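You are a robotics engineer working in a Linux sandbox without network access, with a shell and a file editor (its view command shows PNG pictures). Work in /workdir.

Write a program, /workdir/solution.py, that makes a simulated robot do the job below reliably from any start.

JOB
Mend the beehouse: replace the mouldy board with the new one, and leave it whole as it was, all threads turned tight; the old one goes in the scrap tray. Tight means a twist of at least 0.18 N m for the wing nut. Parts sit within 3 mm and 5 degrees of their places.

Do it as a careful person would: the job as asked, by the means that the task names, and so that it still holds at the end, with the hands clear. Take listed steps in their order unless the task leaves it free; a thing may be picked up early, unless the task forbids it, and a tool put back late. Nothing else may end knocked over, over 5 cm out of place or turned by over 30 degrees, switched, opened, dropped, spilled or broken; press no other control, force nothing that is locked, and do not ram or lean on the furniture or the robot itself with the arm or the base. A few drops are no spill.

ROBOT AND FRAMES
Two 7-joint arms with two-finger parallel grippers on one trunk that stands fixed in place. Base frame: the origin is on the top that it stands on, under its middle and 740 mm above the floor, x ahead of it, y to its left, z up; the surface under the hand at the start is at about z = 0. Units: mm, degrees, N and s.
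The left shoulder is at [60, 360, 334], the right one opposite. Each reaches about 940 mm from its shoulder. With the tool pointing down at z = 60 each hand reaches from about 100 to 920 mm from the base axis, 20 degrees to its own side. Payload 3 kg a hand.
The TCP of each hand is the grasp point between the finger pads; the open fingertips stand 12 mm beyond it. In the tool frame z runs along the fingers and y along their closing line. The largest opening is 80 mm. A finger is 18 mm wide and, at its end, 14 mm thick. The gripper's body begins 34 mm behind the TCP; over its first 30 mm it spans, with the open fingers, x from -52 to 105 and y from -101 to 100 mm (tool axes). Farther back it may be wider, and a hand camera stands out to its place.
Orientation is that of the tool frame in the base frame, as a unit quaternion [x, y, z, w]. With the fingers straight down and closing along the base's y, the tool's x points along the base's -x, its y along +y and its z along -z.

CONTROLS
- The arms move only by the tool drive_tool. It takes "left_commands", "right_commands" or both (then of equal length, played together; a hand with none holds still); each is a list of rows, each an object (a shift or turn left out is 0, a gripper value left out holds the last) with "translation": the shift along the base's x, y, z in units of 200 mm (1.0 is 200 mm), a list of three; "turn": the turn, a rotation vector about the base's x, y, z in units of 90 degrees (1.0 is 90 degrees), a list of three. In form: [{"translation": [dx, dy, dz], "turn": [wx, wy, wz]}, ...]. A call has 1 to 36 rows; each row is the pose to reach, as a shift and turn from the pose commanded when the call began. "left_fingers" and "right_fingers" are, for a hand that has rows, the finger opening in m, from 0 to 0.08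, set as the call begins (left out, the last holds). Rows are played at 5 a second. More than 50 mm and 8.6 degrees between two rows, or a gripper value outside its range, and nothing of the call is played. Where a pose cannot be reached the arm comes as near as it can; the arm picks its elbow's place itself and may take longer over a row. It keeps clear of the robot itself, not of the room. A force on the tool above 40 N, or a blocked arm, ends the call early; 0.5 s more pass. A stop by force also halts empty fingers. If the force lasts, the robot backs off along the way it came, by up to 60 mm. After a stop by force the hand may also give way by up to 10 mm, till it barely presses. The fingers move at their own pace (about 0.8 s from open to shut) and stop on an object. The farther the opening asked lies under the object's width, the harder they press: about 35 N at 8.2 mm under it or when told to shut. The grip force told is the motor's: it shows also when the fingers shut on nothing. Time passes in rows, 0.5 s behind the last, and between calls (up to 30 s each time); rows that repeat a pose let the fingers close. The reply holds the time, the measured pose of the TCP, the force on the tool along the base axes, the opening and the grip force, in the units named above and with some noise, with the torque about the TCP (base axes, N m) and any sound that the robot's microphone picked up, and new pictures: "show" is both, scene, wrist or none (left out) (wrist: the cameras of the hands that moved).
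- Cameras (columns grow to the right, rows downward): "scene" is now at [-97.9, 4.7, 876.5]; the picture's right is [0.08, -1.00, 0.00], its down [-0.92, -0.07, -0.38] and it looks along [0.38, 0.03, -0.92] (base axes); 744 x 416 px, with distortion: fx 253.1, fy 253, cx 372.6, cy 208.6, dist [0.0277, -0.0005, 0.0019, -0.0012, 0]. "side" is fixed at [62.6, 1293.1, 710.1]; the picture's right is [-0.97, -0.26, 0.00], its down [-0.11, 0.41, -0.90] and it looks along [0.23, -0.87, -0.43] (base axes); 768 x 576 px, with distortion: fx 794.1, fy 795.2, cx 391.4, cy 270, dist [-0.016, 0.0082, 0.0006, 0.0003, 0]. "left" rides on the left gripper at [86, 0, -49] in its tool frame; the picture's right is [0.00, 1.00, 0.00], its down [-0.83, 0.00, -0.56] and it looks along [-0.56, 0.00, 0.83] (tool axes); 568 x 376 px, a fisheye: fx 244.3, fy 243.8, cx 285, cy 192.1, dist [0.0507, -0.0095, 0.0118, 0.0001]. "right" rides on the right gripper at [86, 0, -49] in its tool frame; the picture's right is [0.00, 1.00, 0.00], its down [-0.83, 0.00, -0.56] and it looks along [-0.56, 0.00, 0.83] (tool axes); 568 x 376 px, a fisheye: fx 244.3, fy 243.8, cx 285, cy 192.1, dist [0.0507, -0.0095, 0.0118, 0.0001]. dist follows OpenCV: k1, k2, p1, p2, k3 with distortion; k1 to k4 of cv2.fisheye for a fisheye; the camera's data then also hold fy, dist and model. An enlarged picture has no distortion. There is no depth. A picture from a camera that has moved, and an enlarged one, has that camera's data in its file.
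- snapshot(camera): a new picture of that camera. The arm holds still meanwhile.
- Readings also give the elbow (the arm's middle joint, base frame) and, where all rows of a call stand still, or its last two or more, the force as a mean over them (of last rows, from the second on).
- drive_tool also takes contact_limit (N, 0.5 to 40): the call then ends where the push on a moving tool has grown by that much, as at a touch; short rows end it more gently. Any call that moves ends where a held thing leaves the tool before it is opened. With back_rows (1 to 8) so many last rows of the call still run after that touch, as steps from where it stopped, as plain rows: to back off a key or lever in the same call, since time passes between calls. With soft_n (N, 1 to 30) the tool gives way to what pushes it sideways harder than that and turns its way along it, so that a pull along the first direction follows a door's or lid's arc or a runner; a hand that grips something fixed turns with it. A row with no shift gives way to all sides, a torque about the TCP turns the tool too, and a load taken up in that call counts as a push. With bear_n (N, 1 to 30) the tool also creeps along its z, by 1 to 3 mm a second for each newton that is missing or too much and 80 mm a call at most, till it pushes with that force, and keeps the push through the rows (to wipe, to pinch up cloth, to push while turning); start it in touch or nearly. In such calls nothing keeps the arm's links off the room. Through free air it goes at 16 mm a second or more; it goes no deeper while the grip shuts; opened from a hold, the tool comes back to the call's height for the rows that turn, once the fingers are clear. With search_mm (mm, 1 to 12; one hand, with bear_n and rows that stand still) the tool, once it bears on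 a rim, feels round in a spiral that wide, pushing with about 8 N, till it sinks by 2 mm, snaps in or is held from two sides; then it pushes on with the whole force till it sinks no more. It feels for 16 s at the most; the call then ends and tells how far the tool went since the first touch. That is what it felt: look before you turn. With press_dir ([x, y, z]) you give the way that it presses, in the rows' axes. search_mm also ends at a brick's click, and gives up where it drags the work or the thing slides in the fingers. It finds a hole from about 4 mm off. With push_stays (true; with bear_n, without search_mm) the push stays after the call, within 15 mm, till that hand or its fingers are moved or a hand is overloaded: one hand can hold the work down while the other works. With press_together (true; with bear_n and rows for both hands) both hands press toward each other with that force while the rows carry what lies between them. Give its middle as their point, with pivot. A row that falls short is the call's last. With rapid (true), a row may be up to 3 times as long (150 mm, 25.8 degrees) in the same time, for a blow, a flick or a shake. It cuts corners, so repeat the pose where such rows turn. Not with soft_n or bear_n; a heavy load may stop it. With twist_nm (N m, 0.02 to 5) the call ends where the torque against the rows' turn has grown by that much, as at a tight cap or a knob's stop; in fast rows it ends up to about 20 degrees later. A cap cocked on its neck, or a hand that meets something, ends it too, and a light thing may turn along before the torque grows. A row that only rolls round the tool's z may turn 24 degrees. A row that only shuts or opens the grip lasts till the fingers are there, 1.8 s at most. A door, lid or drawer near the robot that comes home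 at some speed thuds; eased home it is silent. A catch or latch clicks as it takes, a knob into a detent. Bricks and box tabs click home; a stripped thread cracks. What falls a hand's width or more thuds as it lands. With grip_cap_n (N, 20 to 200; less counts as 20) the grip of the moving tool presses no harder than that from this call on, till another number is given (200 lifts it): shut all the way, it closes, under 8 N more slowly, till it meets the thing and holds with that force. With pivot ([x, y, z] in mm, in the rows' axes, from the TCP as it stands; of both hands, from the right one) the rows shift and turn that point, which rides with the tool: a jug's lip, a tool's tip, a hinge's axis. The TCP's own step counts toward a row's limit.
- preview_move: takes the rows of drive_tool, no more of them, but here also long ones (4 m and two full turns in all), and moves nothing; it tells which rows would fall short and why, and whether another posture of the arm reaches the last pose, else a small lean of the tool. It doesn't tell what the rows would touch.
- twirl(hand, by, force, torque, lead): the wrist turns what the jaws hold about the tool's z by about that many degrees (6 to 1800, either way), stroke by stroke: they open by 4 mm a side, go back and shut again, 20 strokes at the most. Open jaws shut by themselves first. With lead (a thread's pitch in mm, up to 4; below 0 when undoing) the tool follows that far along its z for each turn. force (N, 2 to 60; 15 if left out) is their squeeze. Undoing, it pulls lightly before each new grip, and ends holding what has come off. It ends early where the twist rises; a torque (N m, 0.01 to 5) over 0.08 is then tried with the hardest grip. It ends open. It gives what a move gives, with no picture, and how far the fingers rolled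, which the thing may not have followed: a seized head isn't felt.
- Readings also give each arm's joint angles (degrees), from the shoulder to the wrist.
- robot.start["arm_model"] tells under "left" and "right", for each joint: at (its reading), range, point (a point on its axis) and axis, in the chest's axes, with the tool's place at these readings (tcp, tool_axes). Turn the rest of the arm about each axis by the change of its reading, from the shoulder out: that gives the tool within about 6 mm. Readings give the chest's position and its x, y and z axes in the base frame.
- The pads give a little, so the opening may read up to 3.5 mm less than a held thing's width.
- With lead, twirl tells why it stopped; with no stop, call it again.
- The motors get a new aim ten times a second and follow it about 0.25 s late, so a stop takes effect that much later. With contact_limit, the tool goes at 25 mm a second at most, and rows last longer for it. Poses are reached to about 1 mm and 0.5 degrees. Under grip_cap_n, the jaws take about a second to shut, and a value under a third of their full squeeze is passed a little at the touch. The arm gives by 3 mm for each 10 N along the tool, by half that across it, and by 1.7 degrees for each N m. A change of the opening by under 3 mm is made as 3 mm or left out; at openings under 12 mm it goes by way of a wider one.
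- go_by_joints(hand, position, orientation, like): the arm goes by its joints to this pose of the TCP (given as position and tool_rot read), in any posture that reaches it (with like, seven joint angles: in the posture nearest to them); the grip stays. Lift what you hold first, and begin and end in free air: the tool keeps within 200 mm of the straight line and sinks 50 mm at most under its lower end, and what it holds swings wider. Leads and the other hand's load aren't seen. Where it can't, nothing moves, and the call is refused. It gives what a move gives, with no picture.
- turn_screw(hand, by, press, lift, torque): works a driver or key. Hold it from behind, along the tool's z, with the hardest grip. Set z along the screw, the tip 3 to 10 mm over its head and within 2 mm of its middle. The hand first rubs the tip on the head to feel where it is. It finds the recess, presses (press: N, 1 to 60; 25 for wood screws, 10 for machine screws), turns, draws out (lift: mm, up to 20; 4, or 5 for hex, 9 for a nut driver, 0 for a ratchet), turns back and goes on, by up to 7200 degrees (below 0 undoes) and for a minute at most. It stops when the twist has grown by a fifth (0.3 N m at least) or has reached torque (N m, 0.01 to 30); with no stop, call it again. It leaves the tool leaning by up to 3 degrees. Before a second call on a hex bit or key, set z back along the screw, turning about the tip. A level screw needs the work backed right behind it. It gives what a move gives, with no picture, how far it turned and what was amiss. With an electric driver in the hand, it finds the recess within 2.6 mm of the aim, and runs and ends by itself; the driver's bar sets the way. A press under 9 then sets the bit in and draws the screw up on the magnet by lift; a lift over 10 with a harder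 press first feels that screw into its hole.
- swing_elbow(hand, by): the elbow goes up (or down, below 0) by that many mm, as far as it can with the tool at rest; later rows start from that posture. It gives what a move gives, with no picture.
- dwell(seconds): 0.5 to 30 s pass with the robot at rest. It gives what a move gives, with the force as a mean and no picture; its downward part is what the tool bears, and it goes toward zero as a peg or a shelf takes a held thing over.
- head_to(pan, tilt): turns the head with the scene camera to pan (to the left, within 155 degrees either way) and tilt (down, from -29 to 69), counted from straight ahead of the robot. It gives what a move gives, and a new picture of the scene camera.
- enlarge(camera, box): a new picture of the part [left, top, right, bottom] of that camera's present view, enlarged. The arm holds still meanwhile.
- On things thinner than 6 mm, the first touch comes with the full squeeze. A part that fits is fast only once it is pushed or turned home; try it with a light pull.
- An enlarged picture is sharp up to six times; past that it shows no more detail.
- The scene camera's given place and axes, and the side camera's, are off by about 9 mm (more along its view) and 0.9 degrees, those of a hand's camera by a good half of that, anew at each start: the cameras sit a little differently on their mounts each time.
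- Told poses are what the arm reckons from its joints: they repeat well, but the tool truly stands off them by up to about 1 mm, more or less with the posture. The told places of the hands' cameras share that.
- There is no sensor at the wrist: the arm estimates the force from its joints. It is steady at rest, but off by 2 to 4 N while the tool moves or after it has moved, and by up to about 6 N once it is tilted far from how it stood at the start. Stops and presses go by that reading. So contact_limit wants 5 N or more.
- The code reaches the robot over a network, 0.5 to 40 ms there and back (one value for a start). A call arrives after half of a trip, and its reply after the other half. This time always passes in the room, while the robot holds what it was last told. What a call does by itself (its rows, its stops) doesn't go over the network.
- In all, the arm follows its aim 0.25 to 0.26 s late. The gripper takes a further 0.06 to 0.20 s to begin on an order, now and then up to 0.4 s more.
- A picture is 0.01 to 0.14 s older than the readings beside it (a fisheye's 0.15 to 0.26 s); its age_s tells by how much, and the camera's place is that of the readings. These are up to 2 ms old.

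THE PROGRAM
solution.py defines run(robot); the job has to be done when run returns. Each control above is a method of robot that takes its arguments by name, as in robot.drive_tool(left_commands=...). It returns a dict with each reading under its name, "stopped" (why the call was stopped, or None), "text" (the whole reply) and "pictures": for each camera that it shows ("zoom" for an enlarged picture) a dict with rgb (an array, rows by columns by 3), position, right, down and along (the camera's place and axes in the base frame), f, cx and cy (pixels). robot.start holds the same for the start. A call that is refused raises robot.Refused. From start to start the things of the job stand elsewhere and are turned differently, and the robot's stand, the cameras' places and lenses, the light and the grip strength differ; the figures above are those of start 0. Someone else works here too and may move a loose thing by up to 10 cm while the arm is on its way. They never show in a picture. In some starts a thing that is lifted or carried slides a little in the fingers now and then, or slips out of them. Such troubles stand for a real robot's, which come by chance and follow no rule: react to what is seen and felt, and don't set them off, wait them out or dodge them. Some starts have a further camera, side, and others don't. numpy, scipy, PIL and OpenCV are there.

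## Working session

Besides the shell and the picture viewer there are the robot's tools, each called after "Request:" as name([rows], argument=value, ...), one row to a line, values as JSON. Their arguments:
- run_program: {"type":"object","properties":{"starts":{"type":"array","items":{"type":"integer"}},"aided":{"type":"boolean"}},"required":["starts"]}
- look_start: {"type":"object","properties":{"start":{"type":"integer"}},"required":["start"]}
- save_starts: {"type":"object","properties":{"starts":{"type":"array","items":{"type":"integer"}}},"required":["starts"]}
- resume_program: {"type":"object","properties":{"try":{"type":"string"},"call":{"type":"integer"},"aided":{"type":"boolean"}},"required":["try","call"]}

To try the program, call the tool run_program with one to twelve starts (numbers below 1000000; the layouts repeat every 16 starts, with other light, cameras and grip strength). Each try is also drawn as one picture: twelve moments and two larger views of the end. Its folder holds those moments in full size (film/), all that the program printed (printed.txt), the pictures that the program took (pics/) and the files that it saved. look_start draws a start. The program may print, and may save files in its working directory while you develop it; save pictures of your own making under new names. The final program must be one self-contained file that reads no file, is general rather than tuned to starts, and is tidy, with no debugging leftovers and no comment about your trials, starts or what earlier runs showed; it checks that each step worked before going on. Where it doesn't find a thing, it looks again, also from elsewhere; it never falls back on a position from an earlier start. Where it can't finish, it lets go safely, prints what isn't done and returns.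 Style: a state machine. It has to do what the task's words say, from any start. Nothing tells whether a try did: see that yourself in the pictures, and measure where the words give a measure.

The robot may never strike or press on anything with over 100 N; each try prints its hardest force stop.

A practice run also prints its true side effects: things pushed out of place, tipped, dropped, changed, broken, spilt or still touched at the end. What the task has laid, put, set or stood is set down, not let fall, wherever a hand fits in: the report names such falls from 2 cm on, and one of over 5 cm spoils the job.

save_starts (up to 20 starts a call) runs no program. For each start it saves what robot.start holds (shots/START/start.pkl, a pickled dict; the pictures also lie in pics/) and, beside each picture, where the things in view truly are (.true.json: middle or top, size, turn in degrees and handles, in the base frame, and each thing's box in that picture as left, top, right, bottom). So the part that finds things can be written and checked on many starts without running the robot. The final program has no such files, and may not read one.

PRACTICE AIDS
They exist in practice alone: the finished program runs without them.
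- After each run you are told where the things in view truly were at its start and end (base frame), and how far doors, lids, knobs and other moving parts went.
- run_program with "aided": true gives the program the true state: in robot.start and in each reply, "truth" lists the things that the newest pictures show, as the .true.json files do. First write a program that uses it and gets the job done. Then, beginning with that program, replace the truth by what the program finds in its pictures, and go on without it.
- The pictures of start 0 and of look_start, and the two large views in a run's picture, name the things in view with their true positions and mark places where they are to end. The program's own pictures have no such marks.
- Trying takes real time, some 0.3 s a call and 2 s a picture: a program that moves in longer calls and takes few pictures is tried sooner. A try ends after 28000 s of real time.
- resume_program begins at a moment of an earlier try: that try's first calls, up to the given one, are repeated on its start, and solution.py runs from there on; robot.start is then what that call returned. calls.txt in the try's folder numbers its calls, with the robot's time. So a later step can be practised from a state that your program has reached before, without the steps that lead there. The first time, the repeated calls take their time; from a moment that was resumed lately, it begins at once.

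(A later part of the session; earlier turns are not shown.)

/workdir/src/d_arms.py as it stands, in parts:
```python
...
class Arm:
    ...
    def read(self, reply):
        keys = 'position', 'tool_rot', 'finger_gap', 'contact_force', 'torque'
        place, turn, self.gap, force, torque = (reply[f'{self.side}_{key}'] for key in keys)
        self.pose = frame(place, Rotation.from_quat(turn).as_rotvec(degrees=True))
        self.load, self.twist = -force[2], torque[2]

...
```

```bash
cd /workdir && sed -n 280,560p src/f_hands.py
```

```text
        """Lifts a seized part clear of the bench, or of the rods."""
        start, before = arm.aim, (part.carrier, part.offset)
        rise = max(ROD_TOP + 22 - part.bottom(), 20) if apart(part.pose, self.bench.house.pose) < 60 else HOVER
        part.carrier, part.offset, arm.held = arm, inv(start) @ part.pose, part
        arm.move(arm.in_reach(raised(start, rise)), pace=8)
        if arm.load > 9:
            arm.move(start, pace=5)
            arm.held, (part.carrier, part.offset) = None, before
            raise Mishap(f'the {part.name} does not come free')
        self.check_hold(arm)

    def take(self, arm, part, odd=False):
        self.seize(arm, part, odd)
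        self.lift(arm, part)

    def check_hold(self, arm):
        """Looks how the held part now lies between the fingers."""
        part, view = arm.held, arm.look()
        if abs(arm.gap - arm.width) < 4:
            if part.shape is NUT:
                return view
            for reach in (7, 16):
                pose, share = fit_in_hand(view, part.shape, part.pose, reach)
                if share > .55:
                    part.set(pose, arm)
                    return view
        raise Mishap(f'the {part.name} has slipped', part)

    def let_go(self, arm, part, rise):
        arm.held = None
        arm.move(arm.in_reach(raised(arm.aim, rise)), gap=OPENINGS[part.shape], pace=15)
        return arm.look()

    def lower(self, arm, place):
        """Lowers the held part until it touches. Returns how far above the place it then is."""
        part = arm.held
        goal = arm.in_reach(raised(place, -6) @ inv(part.offset), 0)
        for _ in range(2):
            height = arm.feel(goal, 7) - 6
            if height < 2.5:
                break
        return height

    def setting(self, arm, place):
        """The tool's pose that sets the held part down at the place, as nearly level as the hand can lean.

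        A board that lies on its face is stood on its end, ready for a better grip.
        """
        offset, shape = arm.held.offset, arm.held.shape
        pose = eased(place @ inv(offset)) @ offset
        if shape is NUT and tilt(pose) > 1:
            pose = grip(yaw=heading(place @ inv(offset)), lean=nut_lean(inv(offset))[0]) @ offset
        elif tilt(pose) > 90:
            pose = max((place @ frame(turn=(0, way, 0)) for way in (90, -90)), key=lambda way: tilt(way @ inv(offset)))
        pose[:3, 3] += place[:3, 3] - carry(pose, shape.middle)
        return at_height(pose, place[2, 3] - (shape.skin @ pose[2, :3]).min()) @ inv(offset)

    def bring(self, arm, places, tray=None):
        """Carries the held part to above the first of the places that suits, and returns that place."""
        part = arm.held
        for place in islice(places, 240):
            goal = self.setting(arm, place)
            pose = goal @ part.offset
            if tilt(pose) > 45 and not tray:
                regrips = self.grips(arm, part, pose, True)[:2]
                if not any(self.suits(arm, regrip, OPENINGS[part.shape], spare=4) for regrip in regrips):
                    continue
            rows = self.plan(arm, [arm.in_reach(goal) if tray else goal], arm.gap, [tray])[1]
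            if rows:
                arm.play(rows)
                return place
        raise Mishap(f'there is no place for the {part.name}')

    def set_down(self, arm, place, blind=False):
        """Lowers the held part to the place under it, lets go and looks how it has come to lie."""
        part = arm.held
        pose = self.setting(arm, place) @ part.offset
        if self.lower(arm, pose) > 9 and not blind:
            raise Mishap(f'something lies under the {part.name}')
        self.bench.lay(part, pose if tilt(pose) > 80 else place)
        view = self.let_go(arm, part, HOVER)
        if tilt(pose) > ASKEW or not self.bench.spot(view, part):
            self.locate(part)

    def discard(self):
        """Lays what the right hand holds in the tray."""
        arm, tray = self.right, self.bench.tray
        for _ in range(4):
            before = tray.pose
            place = self.bring(arm, self.turns(arm, raised(before, TRAY_FLOOR)), tray)
            if not self.bench.track(self.check_hold(arm), tray):
                break
            if close(before, tray.pose, 4, 3):
                return self.set_down(arm, tray.pose @ inv(before) @ place)
        raise Mishap('the scrap tray is not where it was', tray)

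    def turns(self, arm, place):
        """The place either way round, first as it suits the wrist better."""
        return sorted((place, place @ flat(yaw=180)), key=lambda pose: abs(arm.roll(pose @ inv(arm.held.offset))))

    def places(self, arm, part, margin):
        """Where this arm may lay a part so that the right hand can take it again, not in the way of the new board."""
        new = self.bench.new
        stuck = new is not part and new.carrier is None and not self.takes(self.right, new, new.pose)
        for place in self.bench.free_places(part, {arm, self.right}, margin, [new] * stuck):
            if self.takes(self.right, part, place) and (arm is self.right or self.takes(arm, part, place, True)):
                yield place

    def reserve(self, parts):
        """Shares out the bench among parts that will be laid aside, with as wide a margin as all of them can have."""
        for margin in MARGINS:
            reserved = self.bench.reserved = {}
            for part in parts:
                for place in islice(self.places(self.left if part is self.bench.new else self.right, part, margin), 1):
                    reserved[part] = place
            if len(reserved) == len(parts):
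                return

    def park(self, arm, blind=False):
        """Lays the held part aside: at its reserved place if that is still free, else at any other."""
        bench, part = self.bench, arm.held

        def choices():
            if part in bench.reserved and bench.room(part.shape, bench.reserved[part], [part]) > 10:
                yield bench.reserved[part]
            for margin in MARGINS:
                yield from islice(self.places(arm, part, margin), 0, 40, 4)
            bench.reserved.clear()
            yield from islice(self.places(arm, part, MARGINS[-1]), 0, 100, 10)
            yield from bench.free_places(part, [arm], MARGINS[-1])

        place = self.bring(arm, (pose for choice in choices() for pose in self.turns(arm, choice)))
        if not blind:
            self.check_hold(arm)
        bench.reserved.pop(part, None)
        self.set_down(arm, place, blind)

    def takes(self, arm, part, pose, odd=False):
        """Whether the hand could take the part, with ease, if it lay at this pose."""
        return any(apart(goal, frame(self.other(arm).shoulder)) > 225 and arm.reaches(raised(goal, HOVER), 15)
                   and self.suits(arm, goal, OPENINGS[part.shape], [part], 15)
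                   for goal in self.grips(arm, part, pose, odd))

    def relay(self, part):
        """Takes a part anyhow, with the nearer hand if that can, and lays it anew. False if no hand can get at it."""
        for arm in sorted((self.left, self.right), key=lambda arm: apart(part.pose, frame(arm.shoulder))):
            if self.plan_grip(arm, part, True)[1]:
                self.take(arm, part, True)
                self.park(arm)
                return True
        return False

    def pick_up(self, part):
        """Takes a part with the right hand as it should be held; where it lies badly for that, first lays it anew."""
        for _ in range(4):
            if part.carrier is self.bench.house or self.plan_grip(self.right, part)[1]:
                break
            if not self.relay(part):
                self.drag(part)
        self.take(self.right, part)

    def thread(self):
        """Lowers the part in the right hand over the rods to its place. False if it has to be gripped anew first."""
        arm, bench = self.right, self.bench
        part, house = arm.held, bench.house

        def over(place, y=0):
            return at_height(flat(y=y) @ place, ROD_TOP + (20 if y else 9)) @ inv(part.offset)

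        for _ in range(4):
            homes = (part.home @ flat(yaw=yaw) for yaw in range(0, 360, 30 if part.shape is NUT else 360))
            home = min(homes, key=lambda way: abs(heading(over(house.pose @ way))))
            self.travel(arm, over(house.pose @ home, -30 if part.shape is NUT else -80))
            if not bench.spot(self.check_hold(arm), house):
                raise Mishap('the beehouse is not where it was', house)
            place = house.pose @ home
            self.travel(arm, raised(over(place), 15))
            view = self.check_hold(arm)
            if part.shape is NUT:
                place = bench.on_rod(view, place)
            if not self.suits(arm, place @ inv(part.offset), arm.gap, bench.stack()):
                return False
            arm.move(over(place), pace=6)
            height = self.lower(arm, place)
            if height < min(9, ROD_TOP - 2.5 - place[2, 3]):
                part.set(place, house)
                if not bench.sits(self.let_go(arm, part, HOVER), part):
                    raise Mishap(f'the {part.name} does not sit on the rods', part)
                return True
            arm.move(raised(over(place), 12), pace=8)
        return False

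    def clear(self, arm):
        """Draws the hand up out of the work and lays aside what it holds. Returns a part that has got away."""
        part, lost = arm.held, None
        if self.goal is not None:
            self.troubled.append(self.goal)
            self.goal = None
        if part and arm.gap < 2.5:
            part.set(flat(*part.pose[:2, 3], 0, heading(part.pose)))
            arm.held, lost = None, part
        if arm.aim[2, 3] < CRUISE - 5:
            gap = 0 if arm.held or arm.gap < 2.5 else min(arm.gap + 12, 80)
            with suppress(Mishap):
                arm.move(arm.in_reach(at_height(arm.aim, CRUISE)), gap=gap, pace=10)
        if arm.held:
            try:
                self.check_hold(arm)
            except Mishap:
                if arm.gap < 2.5:
                    return self.clear(arm)
                self.park(arm, blind=True)
            else:
                self.park(arm)
        return lost

    def withdraw(self):
        """Lets go of what is held, at worst on whatever lies under it, and takes both hands out of the way."""
        for arm in (self.right, self.left):
            with suppress(Mishap, arm.robot.Refused):
                self.clear(arm)
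            with suppress(Mishap, arm.robot.Refused):
                if arm.held:
                    arm.feel(at_height(arm.aim, 0), 7)
                    arm.held.set(arm.held.pose)
                    self.let_go(arm, arm.held, HOVER)
                self.travel(arm, arm.rest)

    def drag(self, part):
        """Draws a part that no hand can grip into the open, with the shut fingertips on its top."""
        bench, top = self.bench, part.shape.height + 12
        least = min(bench.room(part.shape, part.pose, [part]) - 2, 12)
        touches = [(arm, arm.in_reach(part.pose @ grip(*np.multiply(part.shape.half, spot), top, yaw), 12))
                   for arm in (self.right, self.left) for yaw in range(0, 360, 20)
                   for spot in ((.7, 0), (-.7, 0), (.7, .5), (.7, -.5), (-.7, .5), (-.7, -.5))]
        touches = [(arm, goal) for arm, goal in touches if goal[2, 2] < -.8 and self.suits(arm, goal, 0, [part])]
        touches.sort(key=lambda touch: (touch[1][2, 2].round(1), abs(touch[0].roll(touch[1]))))
        for shift in sorted(grid(steps(210, 30), steps(210, 30), [0]), key=norm):
            way = [frame(shift * share) for share in np.linspace(.2, 1, 5)]
            end = way[-1] @ part.pose
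            rooms = (bench.room(part.shape, step @ part.pose, [part]) for step in way)
            if norm(shift) < 55 or end[0, 3] < 150 or min(rooms) < least:
                continue
            if not (self.takes(self.right, part, end) or self.takes(self.left, part, end, True)):
                continue
            for arm in (self.right, self.left):
                goals = (goal for hand, goal in touches if hand is arm and shift @ (goal - part.pose)[:3, 3] > 0
                         and all(self.suits(arm, step @ goal, 0, [part]) for step in way))
                goal, rows = self.plan(arm, goals, 0, [part])
                if rows and arm.can(rows + [goal] + [step @ goal for step in way]):
                    return self.draw(arm, part, goal, rows, shift)
        raise Mishap(f'no hand can get at the {part.name}', part)

    def draw(self, arm, part, goal, rows, shift):
        before = part.pose
        arm.play(rows, 0)
        if not self.bench.spot(arm.look(), part):
            raise Mishap(f'the {part.name} is not where it was', part)
        if apart(before, part.pose) > 8:
            return
        arm.move(raised(goal, 14), pace=12, settle=0)
        if arm.feel(raised(goal, -8), 6) > 2:
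            pressed = raised(arm.aim, -1.8)
            arm.move(pressed, frame(shift) @ pressed, pace=2.5)
            part.set(frame(.85 * shift) @ part.pose)
        arm.move(arm.in_reach(raised(arm.aim, 60)), pace=15)
        self.find(part)
```

```bash
cd /workdir && cat src/g_nuts.py src/h_job.py && cat src/devtail.py 2>/dev/null || cat devtail.py; cat build.py; cat off.py; cat sub.py
```

```text
# ---------------------------------------------------------------- wing nuts

PITCH, TIGHT = 1.0, .18


class Winder:
    """Turns a wing nut on its rod in strokes of the right wrist. The pads hold its hub, with the wings between them."""

    def __init__(self, hands, nut):
        self.arm, self.bench, self.nut = hands.right, hands.bench, nut
        hands.seize(self.arm, nut)

    @property
    def height(self):
        return self.nut.offset[2, 3]

    def roll(self, angle, rise, gap):
        arm, count = self.arm, int(np.ceil(abs(angle) / 23))
        rows = [raised(arm.aim @ flat(yaw=-angle * share), rise * share) for share in np.arange(1, count + 1) / count]
        arm.play([arm.aim] * (gap is not None) + rows + rows[-1:] * (count == 1), gap)

    def turn(self, angle):
        """One stroke by up to this angle, anticlockwise above 0; with a new grip first if the wrist needs it."""
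        way, grip_anew = np.sign(angle), None
        if 92 - way * self.arm.roll(self.arm.aim) < min(abs(angle), 30):
            self.roll(-180 * way, 0, OPENINGS[NUT])
            grip_anew = 0
        angle = way * min(abs(angle), 92 - way * self.arm.roll(self.arm.aim), 180)
        self.roll(angle, PITCH * angle / 360, grip_anew)
        self.nut.offset = raised(self.nut.offset @ flat(yaw=angle), PITCH * angle / 360)
        if abs(self.arm.gap - self.arm.width) > 4:
            raise Mishap(f'the fingers have lost the {self.nut.name}', self.nut)

    def turn_to(self, height):
        while abs(height - self.height) > .02:
            self.turn(360 * (height - self.height) / PITCH)

    def is_fast(self):
        """Whether the nut withstands a light pull."""
        arm = self.arm
        start, level = arm.aim, arm.pose[2, 3]
        arm.move(raised(start, 2.5), settle=1)
        fast = arm.pose[2, 3] - level < 1.4
        if fast:
            arm.move(start, settle=0)
        return fast

    def undo(self):
        self.turn_to(max(self.height, NUT_START - .5))
        while self.is_fast():
            if self.height > NUT_START + 3:
                raise Mishap(f'the {self.nut.name} does not come off')
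            self.turn(180)

    def start(self):
        """Presses the nut lightly on the rod and turns it. If the thread does not take, turns back and says False."""
        arm = self.arm
        arm.move(raised(arm.aim, -1), settle=0)
        self.turn_to(self.height - 1.5 * PITCH)
        arm.move(raised(arm.aim, 1), settle=0)
        if self.is_fast():
            return True
        arm.move(raised(arm.aim, -2.5), settle=0)
        self.turn_to(self.height + 2 * PITCH)
        return False

    def house_turn(self):
        """Looks how far the house has turned clockwise with the nut since the last look."""
        house, view = self.bench.house, self.arm.look()
        before, rod = house.pose, frame(self.nut.pose[:3, 3])
        for turn in (0, -8):
            house.set(rod @ flat(yaw=turn) @ inv(rod) @ before)
            if self.bench.track(view, house, 4):
                return wrap(heading(before) - heading(house.pose))
        house.set(before)
        return 0

    def tighten(self):
        """Runs the nut down, then turns it in small steps until it stands fast. Returns the twist that it then bears.

        The twist is felt only roughly; the sure sign is that the whole house begins to turn with the nut.
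        """
        arm = self.arm
        idle, twists, turns = [arm.twist], [0], []
        while self.height > NUT_SEAT + 1.05 * PITCH:
            self.turn(360 * (NUT_SEAT + PITCH - self.height) / PITCH)
            idle.append(arm.twist)
        self.house_turn()
        while self.height > NUT_SEAT - 3 * PITCH:
            self.turn(-5 if np.mean(twists[-4:]) > .1 else -10)
            twists.append(arm.twist - np.mean(idle))
            turns.append(self.house_turn())
            if twists[-1] > .7 or sum(turns[-2:]) > 2:
                self.nut.offset = at_height(self.nut.offset, NUT_SEAT)
                return np.mean(twists[-2:])
        raise Mishap(f'the {self.nut.name} does not get tight', self.nut)
# ---------------------------------------------------------------- the job


class Job:
    """The state machine. Each state does one step, checks it, and returns the next state."""

    PATIENCE = 14

    def __init__(self, robot):
        self.bench = Bench()
        self.hands = Hands(robot, self.bench)
        self.failures = Mishap, robot.Refused, ValueError, cv2.error  # the last two: a picture shows too little
        self.origin = self.mouldy = None
        self.aside, self.tight, self.lost = [], [], []
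        self.state, self.interrupted, self.mishaps = self.survey, None, 0

    def run(self):
        while self.state:
            try:
                self.state = self.state()
            except self.failures as mishap:
                print('Mishap:', mishap)
                self.mishaps += 1
                self.note_lost(getattr(mishap, 'lost', None))
                if self.state != self.recover:
                    self.interrupted = self.state
                self.state = self.recover if self.mishaps <= self.PATIENCE else self.give_up

    def note_lost(self, thing):
        if thing and thing not in self.lost:
            self.lost.append(thing)

    def survey(self):
        hands, bench = self.hands, self.bench
        view = hands.find(bench.house)
        if not bench.spot(view, bench.leaflet):
            with suppress(Mishap):
                hands.find(bench.leaflet)
        for thing in (bench.tray, bench.new):
            if not bench.spot(view, thing):
                hands.find(thing)
        bench.note_bare(view)
        hands.view_house()
        self.origin = bench.house.pose
        return self.fetch

    def fetch(self):
        """Plans where the parts will lie, and brings the new board to the right hand if it can be gripped as yet."""
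        hands, bench = self.hands, self.bench
        parts = [bench.roof, bench.boards[-1], bench.boards[-2], *bench.nuts]
        if not hands.plan_grip(hands.right, bench.new)[1]:
            hands.reserve([bench.new] + parts)
            hands.relay(bench.new)
        hands.reserve(parts)
        return self.unscrew

    def unscrew(self):
        hands = self.hands
        nut = next((nut for nut in self.bench.nuts if nut.carrier is self.bench.house), None)
        if not nut:
            return self.unstack
        Winder(hands, nut).undo()
        hands.lift(hands.right, nut)
        hands.park(hands.right)
        return self.unscrew

    def unstack(self):
        hands, part = self.hands, self.bench.top()
        if part is self.bench.house:
            print('No board is mouldy.')
            return self.restack
        if part.shape is BOARD and not part.colours and self.bench.examine(hands.view_house(), part):
            self.mouldy = part
        if part not in self.aside:
            self.aside.append(part)
        if part is self.mouldy:
            self.aside[-1], self.bench.new.home = self.bench.new, part.home
            return self.scrap
        hands.take(hands.right, part)
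        hands.park(hands.right)
        return self.unstack

    def scrap(self):
        hands, bench = self.hands, self.bench
        if self.mouldy.carrier is not bench.tray:
            hands.pick_up(self.mouldy)
            hands.discard()
            return self.scrap
        if bench.top().shape is BOARD and not bench.top().colours:
            bench.examine(hands.view_house(), bench.top())
        return self.restack

    def restack(self):
        part = next((part for part in reversed(self.aside) if not self.bench.in_place(part)), None)
        if not part:
            return self.fasten
        self.mount(part)
        return self.restack

    def mount(self, part):
        self.hands.pick_up(part)
        if not self.hands.thread():
            raise Mishap(f'the {part.name} does not go on the rods as it is held')

    def fasten(self):
        hands = self.hands
        nut = next((nut for nut in self.bench.nuts if nut not in self.tight), None)
        if not nut:
            return self.square
        if nut.carrier is not self.bench.house:
            self.mount(nut)
        winder = Winder(hands, nut)
        if winder.height > NUT_START - PITCH and not winder.start():
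            hands.lift(hands.right, nut)
            raise Mishap(f'the thread of the {nut.name} does not take')
        twist = winder.tighten()
        hands.let_go(hands.right, nut, HOVER)
        print(f'The {nut.name} bears {twist:.2f} N m.')
        if twist < TIGHT:
            raise Mishap(f'the house turns before the {nut.name} is tight')
        self.tight.append(nut)
        return self.fasten

    def square(self):
        """Takes the house by its ridge and puts it back, if tightening has shifted it."""
        hands, arm, house = self.hands, self.hands.right, self.bench.house
        for _ in range(3):
            hands.view_house()
            if close(house.pose, self.origin, 1.2, 1) or apart(house.pose, self.origin) > 25:
                break
            shift = self.origin @ inv(house.pose)
            hands.seize(arm, self.bench.roof)
            arm.move(raised(arm.aim, 6), raised(shift @ arm.aim, 6), shift @ arm.aim, pace=2, turn=2)
            house.set(self.origin)
            hands.let_go(arm, self.bench.roof, CRUISE - 20 - arm.aim[2, 3])
        return self.inspect

    def inspect(self):
        if self.mouldy:
            self.hands.find(self.mouldy)
            if self.mouldy.carrier is not self.bench.tray:
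                return self.scrap
        self.hands.use(self.hands.right)
        self.hands.travel(self.hands.right, self.hands.right.rest)
        print('Done.')

    def recover(self):
        """Frees the hands, finds again what was lost, and goes back to the state that was interrupted."""
        hands, bench = self.hands, self.bench
        if hands.working:
            self.note_lost(hands.clear(hands.working))
        while self.lost:
            thing = self.lost[0]
            if thing.shape in HOLDS and thing.offset is not None:
                hands.trace(thing)
            else:
                hands.find(thing)
            self.lost.pop(0)
        return self.interrupted

    def give_up(self):
        bench = self.bench
        self.hands.withdraw()
        undone = [f'the {part.name} is not in its place' for part in self.aside if not bench.in_place(part)]
        undone += [f'the {nut.name} is not known to be tight' for nut in bench.nuts if nut not in self.tight]
        if not self.mouldy:
            undone.append('the mouldy board is not replaced')
        elif self.mouldy.carrier is not bench.tray:
            undone.append('the mouldy board is not in the tray')
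        print('Not done:', '; '.join(undone) or 'the last check')


def run(robot):
    Job(robot).run()


# ================================================================ development harness (not part of the final program)
import pickle, traceback, time as _time, sys as _sys, types as _types
np.set_printoptions(precision=1, suppress=True, linewidth=200)
_LOG = open('log.txt', 'w', buffering=1)
_print = print
def log(*a): _print(*a, file=_LOG)
def print(*a): log('PRINT', *a); _print(*a)
_KEYS = ('t:', 'left_', 'right_', 'chest', 'head', 'stop')
_f = lambda v, n=1: ' '.join(f'{x:.{n}f}' for x in v)
_P = lambda p: f'[{_f(p[:3, 3])} {heading(p):.1f}]'
_S = dict(calls=0, views=[], truth={}, job=None)

class Proxy:
    def __init__(s, robot): s._r = robot; s.start = robot.start; s.Refused = robot.Refused
    def __getattr__(s, name):
        if name.startswith('_'): raise AttributeError(name)
        def call(**kw):
            o = getattr(s._r, name)(**kw); _S['calls'] += 1
            for t in o.get('truth') or []: _S['truth'][t['name'] + (str(round(t['centre'][0] / 40)) if 0 else '')] = t
            _S['last'] = o.get('truth') or _S.get('last')
            if name == 'preview_move' and 'fall short' in o['text']: log('   preview', o['text'][:330].replace('\n', ' '))
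            if name == 'go_by_joints': log(f"#{_S['calls']} fold", o['left_joint angles'])
            if name == 'drive_tool':
                side = 'left' if 'left_commands' in kw else 'right'
                g = lambda k: o[f'{side}_{k}']
                extra = ' / '.join(l for l in o['text'].split('\n') if not l.startswith(_KEYS) and 'joints allow' not in l)
                log(f"#{_S['calls']} {o['t']} {side[0]} n{len(kw[side + '_commands'])} [{_f(g('position'))}] {heading(frame(turn=Rotation.from_quat(g('tool_rot')).as_rotvec(degrees=True))):.0f} F[{_f(g('contact_force'), 0)}] T{g('torque')[2]:.2f} g{g('finger_gap')} j[{_f(g('joint angles'), 0)}]", (o['stopped'] or '').replace('stopped in ', '').replace(' hand): the force on the tool', '')[:50], extra[:200])
            return o
        return call

def _true(thing):
    key = {'beehouse': 'slate', 'roof': 'nest roof', 'board 4': 'mouldy', 'board 5': 'green', 'board 6': 'orange', 'board 3': 'red'}.get(thing.name, 'wing' if 'nut' in thing.name else thing.name)
    c = [t for t in _S.get('last') or [] if t['name'].startswith(key)]
    if not c or thing.offset is None: return ''
    t = min(c, key=lambda t: norm(np.array(t.get('centre', t.get('top')))[:2] - thing.pose[:2, 3]))
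    mid = carry(thing.pose, (0, 0, thing.shape.height / 2)); e = mid - t.get('centre', t.get('top'))
    return f"err[{_f(e)} {wrap(heading(thing.pose) - t['yaw'] - (0 if 'nut' in thing.name else 90), 360 if thing.shape is BOARD else 180):.1f}] tilt{t.get('tilt')}"

def _wrap(owner, name, after=None, before=None):
    f = owner[name] if isinstance(owner, dict) else getattr(owner, name)
    def g(*a, **k):
        if before: before(*a, **k)
        r = f(*a, **k)
        if after: after(r, *a, **k)
        return r
    g.__name__ = name
    if isinstance(owner, dict): owner[name] = g
    else: setattr(owner, name, g)

def _view(v, arm, box=None):
    _S['views'].append(dict(tag=str(_S['calls']), side=arm.side, pic=v.picture, p=v.tool[:3, 3], gap=v.gap, mount=arm.mount, tone=arm.tone, truth=_S.get('last'), call=_S['calls'],
                            world=[(t.name, t.pose) for t in _S['job'].bench.things()]))
    log(f"   look {len(_S['views']) - 1} #{_S['calls']}")
_G = globals()
_wrap(Arm, 'look', _view)
_wrap(_G, 'align', lambda r, *a: _S.__setitem__('share', r[1]))
_wrap(_G, 'seek', lambda r, *a: log('   seek', r[0] is not None and _P(r[0]), round(float(r[1]), 2)))
_wrap(_G, 'closed_end', lambda r, *a: log('   end', round(float(r), 2)))
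_wrap(_G, 'mount_from_fingers', lambda r, *a: log('   mount', r[0][:3, 3] - CAMERA[:3, 3], round(r[1], 2)))
_wrap(_G, 'fit_in_hand', lambda r, v, sh, p, reach: log('   fit', (inv(p) @ r[0])[:3, 3], turn_of(inv(p) @ r[0]), round(r[1], 2)))
_wrap(Bench, 'match', lambda r, *a: _S.setdefault('shares', []).append(f'{r:.2f}'))
_wrap(Bench, 'track', lambda r, b, v, t, *a: log('   track', t.name, r, ','.join(_S.pop('shares', [])), _P(t.pose), _true(t)))
_wrap(Bench, 'on_rod', lambda r, b, v, p: log('   rod', (r - p)[:2, 3], round(_S['share'], 2)))
_wrap(Bench, 'examine', lambda r, b, v, t: log('   examine', t.name, r, np.round(t.colours, 2).tolist()))
_wrap(Hands, 'check_hold', lambda r, h, arm: log('   hold', arm.held.name, arm.held.offset[:3, 3], _true(arm.held)))
_wrap(Hands, 'reserve', lambda r, h, p: log('   reserved', *[t.name + _P(p) for t, p in h.bench.reserved.items()]))
_wrap(Hands, 'lower', lambda r, *a: log('   lower', round(r, 1)))
_wrap(Winder, 'is_fast', lambda r, w: log('   fast', r, round(w.height, 2)))
_wrap(_G, 'fit_outline', lambda r, s, sh, st, fr: log('   outline', len(s), _P(r[0]), f'tilt{tilt(r[0]):.0f} {r[1]:.2f}'))
_wrap(Bench, 'patches', lambda r, *a: log('   patches', *[p[:2] for p in r]))
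_wrap(Bench, 'pin_down', lambda r, b, v, t, p: log('   PIN', t.name, r, _P(t.pose), f'tilt{tilt(t.pose):.0f}', _true(t)))
if DROP:
    def _arm_drop(h, arm, part, *a):
        r = _S.setdefault('rng', np.random.default_rng(int(abs(arm.robot.start['right_position'][0] * 10 + arm.robot.start['left_position'][1] * 1000)) + len(DROP)))
        _S['fuse'] = None
        if _S.setdefault('drops', 0) < DROP[0] and r.random() < DROP[1 + (part.shape is not NUT)] and _S['job'].state.__name__ != 'recover':
            _S['fuse'] = int(r.integers(8, 34)); _S['drops'] += 1
    _wrap(Hands, 'lift', before=_arm_drop)
    _play = Arm.play
    def _dropping(arm, rows, gap=None, **lim):
        n = _S.get('fuse')
        if n is None or not arm.held or lim: return _play(arm, rows, gap, **lim)
        if n >= len(rows) - 1:
            _S['fuse'] = max(n - len(rows), 0); return _play(arm, rows, gap)
        _S['fuse'] = None; _S['job'].mishaps -= 1
        if n: _play(arm, rows[:n])
        if arm.held.bottom() > ROD_TOP + 15 and arm.held.shape is not NUT: arm.move(arm.aim @ frame(turn=(0, _S['rng'].uniform(-10, 10), 0)), settle=0)
        _print('DROP', arm.held.name, _P(arm.held.pose)); log('DROP', arm.held.name, _P(arm.held.pose))
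        _play(arm, [arm.aim] * 3, 80); _play(arm, [raised(arm.aim, 12)] * 2); _play(arm, [arm.aim] * 2, 0)
        raise Mishap('dropped on purpose')
    Arm.play = _dropping
for _n in ('find', 'trace', 'locate', 'relay', 'clear', 'seize', 'bring', 'set_down', 'thread', 'drag', 'view_house'):
    _wrap(Hands, _n, before=lambda h, *a, _n=_n, **k: log('>', _n, *[getattr(x, 'name', None) or getattr(x, 'side', '') for x in a]))

class _Pick(pickle.Pickler):
    def persistent_id(s, o):
        if isinstance(o, Proxy): return 'robot'
        for k in ('BOARD', 'ROOF', 'NUT', 'FOOT', 'TRAY', 'LEAFLET', 'TRUNK', 'Job', 'Bench', 'Hands', 'Arm', 'Thing', 'Mishap'):
            if o is _G[k]: return k
def _load(path, robot):
    class U(pickle.Unpickler):
        def persistent_load(s, k): return robot if k == 'robot' else _G[k]
        def find_class(s, m, n): return robot.Refused if 'Refused' in n else super().find_class(m, n)
    return U(open(path, 'rb')).load()
def _state(job, *a, _n=None):
    log(f"== {_n} at call {_S['calls']}")
    try: _Pick(open(f"job_{_S['calls']}.pkl", 'wb')).dump(job)
    except Exception as e: log('no pickle', e)
for _n in ('survey', 'fetch', 'unscrew', 'unstack', 'scrap', 'restack', 'fasten', 'square', 'inspect', 'recover'):
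    _wrap(Job, _n, before=partial(_state, _n=_n))

def run(robot):
    robot = Proxy(robot)
    try:
        job = _load(RESUME, robot) if RESUME else Job(robot)
        if RESUME: _S['calls'] = int(RESUME.split('_')[-1][:-4])
        _S['job'] = job
        Job.PATIENCE = LIMIT
        if STOP: setattr(Job, STOP, lambda self: None)
        job.run()
    except Exception:
        log(traceback.format_exc()); _print(traceback.format_exc()[-600:])
    finally:
        pickle.dump(_S['views'], open('data.pkl', 'wb')); _print('\n' * 3)
import glob,sys
src='\n\n'.join(open(f).read() for f in sorted(glob.glob('/workdir/src/[a-h]_*.py')))
a=dict(x.split('=') for x in sys.argv[1:] if '=' in x)
if 'final' not in sys.argv: src+=f"\nRESUME={a.get('resume')!r}\nSTOP={a.get('stop')!r}\nLIMIT={a.get('limit',3)}\nDROP={a.get('drop')}\n"+open('/workdir/devtail.py').read()
if 'exp' in a: src+=open(a['exp']).read()
open('/workdir/solution.py','w').write(src); compile(src,'solution.py','exec'); print(src.count('\n'),'lines')
import glob,pickle,sys,time
for f in sorted(glob.glob('/workdir/src/[a-h]_*.py')): exec(compile(open(f).read(),f,'exec'))
from mont import mont
np.set_printoptions(precision=2,suppress=True,linewidth=190)
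def load(run):
    D=pickle.load(open(f'/workdir/runs/{run}/data.pkl','rb'))
    return D[1] if isinstance(D,tuple) else D
def mk(d,mount=None,tone=None):
    mount=mount if mount is not None else d['mount'] if d.get('mount') is not None else CAMERA
    if tone is None: tone=d.get('tone')
    if np.shape(tone)!=(2,3): tone=NO_TONE
    return View(d['pic'],d['p'],d['gap'],mount,tone)
def tones(D):
    T={}
    for d in D:
        if d['side'] not in T and d['mount'] is not None and d['pic'].get('model')=='fisheye' and d['p'][2]>300: T[d['side']]=bench_tone(mk(d,tone=0))
    for d in D: d['tone']=T.get(d['side'],T['right'])
    return D
def draw(v,E,scale=1,im=None,col=(255,255,0),camera=None):
    if im is None: im=cv2.resize(v.picture['rgb'][...,::-1].copy(),None,fx=scale,fy=scale,interpolation=cv2.INTER_CUBIC)
    for u in v.pixels(E[:,:3],camera):
        if np.abs(u).max()<3000: cv2.circle(im,(int(((u[0]+.5)*scale-.5)*16),int(((u[1]+.5)*scale-.5)*16)),12,col,-1,cv2.LINE_AA,4)
    return im
def ortho(v,pose,hx,hy,res=.25,tick=10):
    g=grid(steps(hy,res)[::-1],steps(hx,res))[:,::-1]; n=len(steps(hy,res))
    uv=v.pixels(carry(pose,np.c_[g,0*g[:,0]])).reshape(n,-1,2).astype(np.float32)
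    im=cv2.remap(v.picture['rgb'][...,::-1].copy(),uv,None,cv2.INTER_CUBIC)
    im=(255*(im/255)**.7).astype(np.uint8)
    for x in np.arange(-(hx//tick)*tick,hx,tick):
        for y in np.arange(-(hy//tick)*tick,hy,tick):
            cv2.drawMarker(im,(round((x+hx)/res),round((hy-y)/res)),(255,255,0) if x and y else (0,0,255),cv2.MARKER_CROSS,3)
    return im
sh=lambda n:NUT if 'nut' in n else ROOF if n=='roof' else FOOT if n=='beehouse' else TRAY if 'tray' in n else BOARD if 'board' in n else LEAFLET if 'leaf' in n else TRUNK
TN={'board 6':'orange','board 5':'green','roof':'nest roof','board 4':'mouldy','board 3':'red','beehouse':'slate','near wing nut':'wing','far wing nut':'wing'}
def okay(d,n,tol=3):
    W=dict(d['world'])
    if n not in W: return False
    t=[t for t in d['truth'] or [] if t['name'].startswith(TN.get(n,n))]
    return any(norm(np.array(q.get('centre',q.get('top'))[:2])-W[n][:2,3])<tol for q in t)
class FakeRobot:
    def preview_move(s,**k): return {'text':''}
    class Refused(Exception): pass
    def go_by_joints(s,**k): raise s.Refused()
def job(run,call):
    G=globals()
    class U(pickle.Unpickler):
        def persistent_load(s,k): return FakeRobot() if k=='robot' else G[k]
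        def find_class(s,m,n): return FakeRobot.Refused if 'Refused' in n else super().find_class(m,n)
    J=U(open(f'/workdir/runs/{run}/job_{call}.pkl','rb')).load(); return J,J.bench,J.hands
P=lambda p:f'({p[0,3]:.0f},{p[1,3]:.0f},{p[2,3]:.0f} y{heading(p):.0f} t{np.degrees(np.arccos(np.clip(abs(p[2,2]),0,1))):.0f})'
def world(d):
    """A Bench as logged with this view."""
    b=Bench(); W=dict(d['world']); C={'board 6':[(.52,-.41,0)],'board 5':[(-.68,-.35,0)],'board 3':[(.72,.02,0)]}
    for t in [b.leaflet,b.tray,b.house,b.new,b.roof]+b.boards+b.nuts:
        if t.name in W: t.set(W[t.name]); t.colours=C.get(t.name,t.colours)
    for t in [b.new,b.roof]+b.boards+b.nuts:
        if t.offset is not None and b.house.offset is not None and apart(t.pose,b.house.pose)<50 and t.pose[2,3]<160: t.set(t.pose,b.house)
    return b
def truebench(d):
    b=Bench(); T=d['truth']
    g=lambda k:[t for t in T if t['name'].startswith(k) and 'centre' in t]
    def put(th,k):
        if g(k): t=g(k)[0]; th.set(flat(*t['centre'][:2],0,wrap(t['yaw']+90,360 if th.shape is BOARD else 180)))
    put(b.house,'slate'); put(b.tray,'scrap'); put(b.new,'new'); put(b.leaflet,'leaf')
    if b.leaflet.offset is None:
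        W=dict(d['world'])
    return b
def sub(f,a,b):
    f=f if '/' in f or f.endswith('.py') else __import__('glob').glob(f'/workdir/src/{f}_*.py')[0]
    s=open(f).read(); assert s.count(a)==1,(f,a,s.count(a)); open(f,'w').write(s.replace(a,b))
def between(f,a,b,new):
    f=f if '/' in f or f.endswith('.py') else __import__('glob').glob(f'/workdir/src/{f}_*.py')[0]
    s=open(f).read(); i=s.index(a); j=s.index(b,i+1) if b else len(s); open(f,'w').write(s[:i]+new+s[j:])
```

```bash
cd /workdir && ls runs | tail -30 | tr '\n' ' '; cat ev.sh lg.sh; ./lg.sh 029_start54 DROP 6 60 | cut -c1-170 | head -120
```

```text
023_start29 023_start30 024_start32 024_start33 024_start34 024_start35 024_start36 024_start37 024_start38 024_start39 024_start40 024_start41 024_start42 024_start43 025_start35 026_start35 027_start35 028_start35 029_start44 029_start45 029_start46 029_start47 029_start48 029_start49 029_start50 029_start51 029_start52 029_start53 029_start54 029_start55 # ev.sh RUN FROMPATTERN NLINES [nth]: events only
n=$(grep -n "$2" runs/$1/log.txt | sed -n "${4:-1}p" | cut -d: -f1); tail -n +$n runs/$1/log.txt | grep -v "^   look\|preview\|outline\|^   end\|^#.*g79\.[0-9]\|^#.*g80\|fold" | sed -E 's/ j\[[^]]*\]//; s/ T-?[0-9.]+ / /; s/\(right hand\): the held thing left the tool/LEFT/; s/ +/ /g; s/changed by as much as was asked.*/touch/' | cut -c1-${W:-115} | head -$3
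# lg.sh RUN PATTERN BEFORE AFTER [width] [nth]
n=$(grep -n "$2" runs/$1/log.txt | sed -n "${6:-1}p" | cut -d: -f1); sed -n "$((n-$3>0?n-$3:1)),$((n+$4))p" runs/$1/log.txt | sed -E 's/ j\[[^]]*\]//; s/   preview (left|right) hand would fall short:/ PV/' | cut -c1-${5:-150}
   look 20 #128
   fit [-0.5 -0.2  0.8] [ 0.  -0.1  0.1] 0.73
   hold board 6 [-12.2  -0.2  13.2] err[-0.1 -0.1 0.1 -0.5] tilt0
> bring right 
#130 262.6 r n3 [272.6 119.5 320.6] -1 F[-1 -1 0] T-0.03 g57.4  
#131 263.4 r n1 [272.9 120.0 320.6] -0 F[-1 -1 0] T0.00 g57.4  
DROP board 6 [283.2 119.7 306.0 -0.2]
#132 264.9 r n3 [272.9 120.0 320.8] -0 F[-1 -2 1] T0.00 g80.1  
#133 265.9 r n2 [272.8 119.7 332.7] -0 F[-0 -2 0] T-0.14 g80.1  
#134 267.6 r n2 [272.8 119.7 332.6] -0 F[-0 -2 0] T-0.12 g0.0  
PRINT Mishap: dropped on purpose
== recover at call 134
> clear right
> trace board 6
#136 269.3 r n5 [272.3 65.3 210.5] 0 F[-1 -2 0] T0.13 g80.1  
   look 21 #137
   track beehouse False 0.31 [285.6 119.6 0.0 -0.3] err[0.6 -0.4 -70.0 -0.3] tilt0
> locate board 6
#139 273.0 r n11 [307.9 163.9 330.0] 65 F[0 -3 1] T-0.12 g80.1  
   look 22 #140
   patches [250.4 169.3]
#142 275.6 r n9 [250.2 169.7 230.2] 15 F[-2 -1 2] T-0.03 g80.1  
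   look 23 #143
   look 24 #144
#146 279.6 r n15 [250.6 169.2 230.2] 115 F[-1 -0 1] T-0.06 g80.1  
   look 25 #147
   look 26 #148
#150 283.5 r n15 [250.1 169.5 229.8] -145 F[-1 -1 0] T0.02 g80.1  
   look 27 #151
   look 28 #152
   outline 3 [263.8 118.1 160.8 14.8] tilt30 0.57
   PIN board 6 False [285.6 119.6 102.0 -0.3] tilt0 err[3.6 -0.4 -59.0 -0.3] tilt0
#154 291.4 r n29 [259.6 -0.1 399.3] 0 F[-1 -2 1] T-0.05 g80.1  
   look 29 #155
   patches [312.6 214. ]
#157 294.1 r n9 [312.8 214.2 230.1] 11 F[0 -0 0] T0.01 g80.1  
   look 30 #158
   look 31 #159
#161 298.0 r n15 [313.0 214.6 230.0] 111 F[-1 -1 0] T0.01 g80.1  
   look 32 #162
   look 33 #163
#165 301.9 r n15 [312.3 213.1 230.8] -149 F[-1 -1 -0] T-0.09 g80.1  
   look 34 #166
   look 35 #167
   outline 3 [289.6 132.1 108.2 175.8] tilt25 0.87
   outline 1 [289.6 132.1 41.2 175.8] tilt25 -0.00
   track board 6 False  [289.6 132.1 41.2 175.8] err[7.0 15.4 -120.6 175.8] tilt0
   PIN board 6 True [289.6 132.1 41.2 175.8] tilt25 err[7.0 15.4 -120.6 175.8] tilt0
> relay board 6
== unstack at call 167
> view_house
#169 314.4 r n29 [272.9 65.0 210.0] -1 F[-0 0 1] T-0.02 g80.1  
   look 36 #170
   track beehouse False 0.42 [285.6 119.6 0.0 -0.3] err[0.6 -0.4 -70.0 -0.3] tilt0
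   seek False 0.0
PRINT Mishap: the beehouse is not as it should be
== recover at call 170
> clear right
#171 316.4 r n5 [273.0 64.6 229.5] -0 F[-0 -2 1] T-0.13 g80.1  
> find beehouse
#173 319.3 r n11 [306.6 165.0 329.6] 65 F[-2 -1 -0] T-0.01 g80.1  
   look 37 #174
   track beehouse False 0.33 [285.6 119.6 0.0 -0.3] err[0.6 -0.4 -70.0 -0.3] tilt0
   seek False 0.0
#176 322.4 r n11 [259.9 -0.0 400.3] 0 F[0 -2 1] T-0.12 g80.1  
   look 38 #177
   track beehouse False 0.53 [285.6 119.6 0.0 -0.3] err[0.6 -0.4 -70.0 -0.3] tilt0
```

```bash
cd /workdir && ./ev.sh 029_start49 DROP 45 | cut -c1-150; grep -n "look" runs/029_start49/log.txt | sed -n 8,22p | tr '\n' ' '; cat t26.py
```

```text
DROP near wing nut [227.5 165.5 213.9 -178.2]
#59 114.4 r n2 [227.5 165.7 241.9] -179 F[1 1 0] g0.0 
PRINT Mishap: dropped on purpose
== recover at call 59
> clear right
> trace near wing nut
> locate near wing nut
 patches
 patches
 mount [ 5.4 0.3 -4.1] 0.96
 patches [210.7 19.5]
 PIN near wing nut False [227.6 165.6 0.0 -178.7] tilt0 err[-1.4 -0.4 -148.0 -1.7] tilt0
 patches [201.1 386.5] [283. 428.8]
 PIN near wing nut False [227.6 165.6 0.0 -178.7] tilt0 err[-1.4 -0.4 -148.0 -1.7] tilt0
 PIN near wing nut False [227.6 165.6 0.0 -178.7] tilt0 err[-1.4 -0.4 -148.0 -1.7] tilt0
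 patches
 patches
 patches
 patches [202.5 388.7]
 patches [ 56.2 -121.7]
 PIN near wing nut False [227.6 165.6 0.0 -178.7] tilt0 err[-1.4 -0.4 -148.0 -1.7] tilt0
PRINT Mishap: the near wing nut is not to be found
== recover at call 162
> clear right
> trace near wing nut
> locate near wing nut
 patches
 patches
 patches [213.7 19.1]
 PIN near wing nut False [227.6 165.6 0.0 -178.7] tilt0 err[-1.4 -0.4 -148.0 -1.7] tilt0
 patches [198.9 386.1]
 PIN near wing nut False [227.6 165.6 0.0 -178.7] tilt0 err[-1.4 -0.4 -148.0 -1.7] tilt0
 patches
 patches
 patches
 patches [205.9 390.1]
 patches
PRINT Mishap: the near wing nut is not to be found
== recover at call 231
> clear left
> trace near wing nut
> locate near wing nut
 patches
 patches [333.3 284.7]
 PIN near wing nut False [227.6 165.6 0.0 -178.7] tilt0 err[-1.4 -0.4 -148.0 -1.7] tilt0
83:   look 7 #62 86:   look 8 #65 91:   look 9 #71 93:   look 10 #72 95:   look 11 #75 100:   look 12 #81 101:   look 13 #82 103:   look 14 #85 104:   look 15 #86 106:   look 16 #89 107:   look 17 #90 111:   look 18 #93 116:   look 19 #99 117:   look 20 #100 121:   look 21 #105 from off import *
def pics(items,cols=3,scale=1):
    ims=[]
    for r,k in items:
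        im=cv2.resize(load(r)[k]['pic']['rgb'][...,::-1].copy(),None,fx=scale,fy=scale); cv2.putText(im,f'{r[9:]}:{k}',(5,20),0,.6,(255,255,255),2); ims.append(im)
    while len(ims)%cols: ims.append(ims[0]*0)
    cv2.imwrite('v/a.png',np.vstack([np.hstack(ims[i:i+cols]) for i in range(0,len(ims),cols)]))
if __name__=='__main__': pics([(a.split(':')[0] if '_' in a else sys.argv[1]+'_start'+a.split(':')[0],int(a.split(':')[1])) for a in sys.argv[2:]])
```

```bash
cd /workdir && python t26.py 029 49:7 49:8 49:10 49:12 49:13 49:14 && grep -n "patches\|look \|PIN" runs/029_start49/log.txt | sed -n 6,34p | cut -c1-80
```

```text
Traceback (most recent call last):
  File "/workdir/t26.py", line 8, in <module>
    if __name__=='__main__': pics([(a.split(':')[0] if '_' in a else sys.argv[1]+'_start'+a.split(':')[0],int(a.split(':')[1])) for a in sys.argv[2:]])
                             ~~~~^^^^^^^^^^^^^^^^^^^^^^^^^^^^^^^^^^^^^^^^^^^^^^^^^^^^^^^^^^^^^^^^^^^^^^^^^^^^^^^^^^^^^^^^^^^^^^^^^^^^^^^^^^^^^^^^^^^^^^
  File "/workdir/t26.py", line 7, in pics
    cv2.imwrite('v/a.png',np.vstack([np.hstack(ims[i:i+cols]) for i in range(0,len(ims),cols)]))
                                     ~~~~~~~~~^^^^^^^^^^^^^^^
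ValueError: all the input array dimensions except for the concatenation axis must match exactly, but along dimension 0, the array at index 0 has size 376 and the array at index 1 has size 568
```

View /workdir/v/a.png

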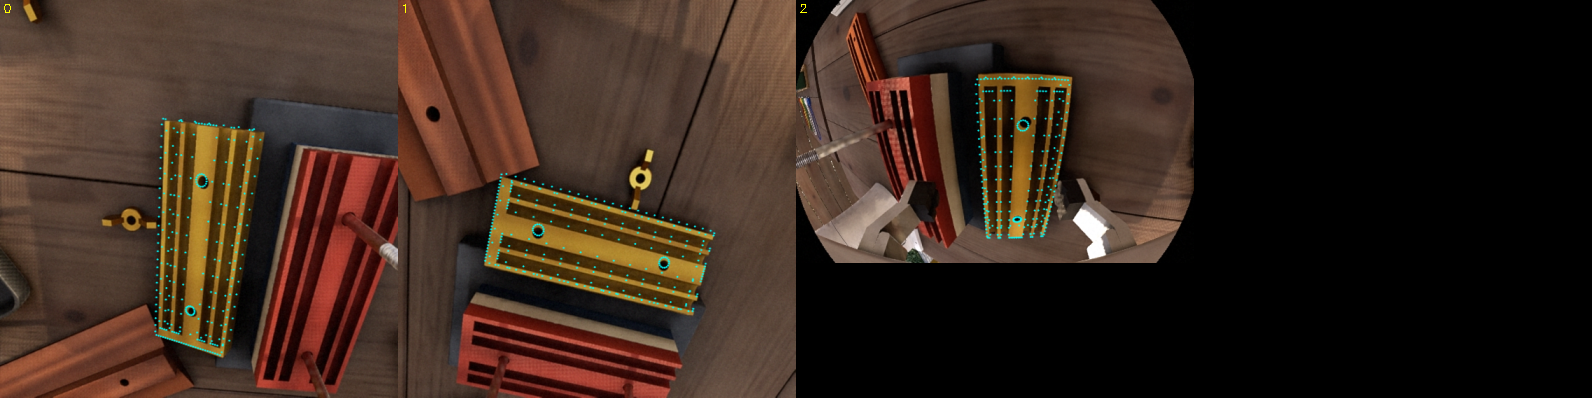

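```bash
cd /workdir && python - <<'E'
s=open('t26.py').read()
s=s.replace("fx=scale,fy=scale);","fx=scale,fy=scale); f=min(376*scale/im.shape[0],568*scale/im.shape[1]); im=cv2.resize(im,None,fx=f,fy=f); im=cv2.copyMakeBorder(im,0,int(376*scale)-im.shape[0],0,int(568*scale)-im.shape[1],0);")
open('t26.py','w').write(s)
E
python t26.py 029 49:7 49:8 49:10 49:12 49:13 49:14 && grep -n "patches\|look \|PIN" runs/029_start49/log.txt | sed -n 6,34p | cut -c1-80
```

```text
32:   look 5 #20
69:   look 6 #54
83:   look 7 #62
84:   patches
86:   look 8 #65
87:   patches
91:   look 9 #71
93:   look 10 #72
95:   look 11 #75
96:   patches [210.7  19.5]
100:   look 12 #81
101:   look 13 #82
103:   look 14 #85
104:   look 15 #86
106:   look 16 #89
107:   look 17 #90
109:   PIN near wing nut False [227.6 165.6 0.0 -178.7] tilt0 err[-1.4 -0.4 -148
111:   look 18 #93
112:   patches [201.1 386.5] [283.  428.8]
116:   look 19 #99
117:   look 20 #100
121:   look 21 #105
122:   look 22 #106
126:   look 23 #111
127:   look 24 #112
129:   PIN near wing nut False [227.6 165.6 0.0 -178.7] tilt0 err[-1.4 -0.4 -148
133:   look 25 #117
134:   look 26 #118
136:   look 27 #121
```

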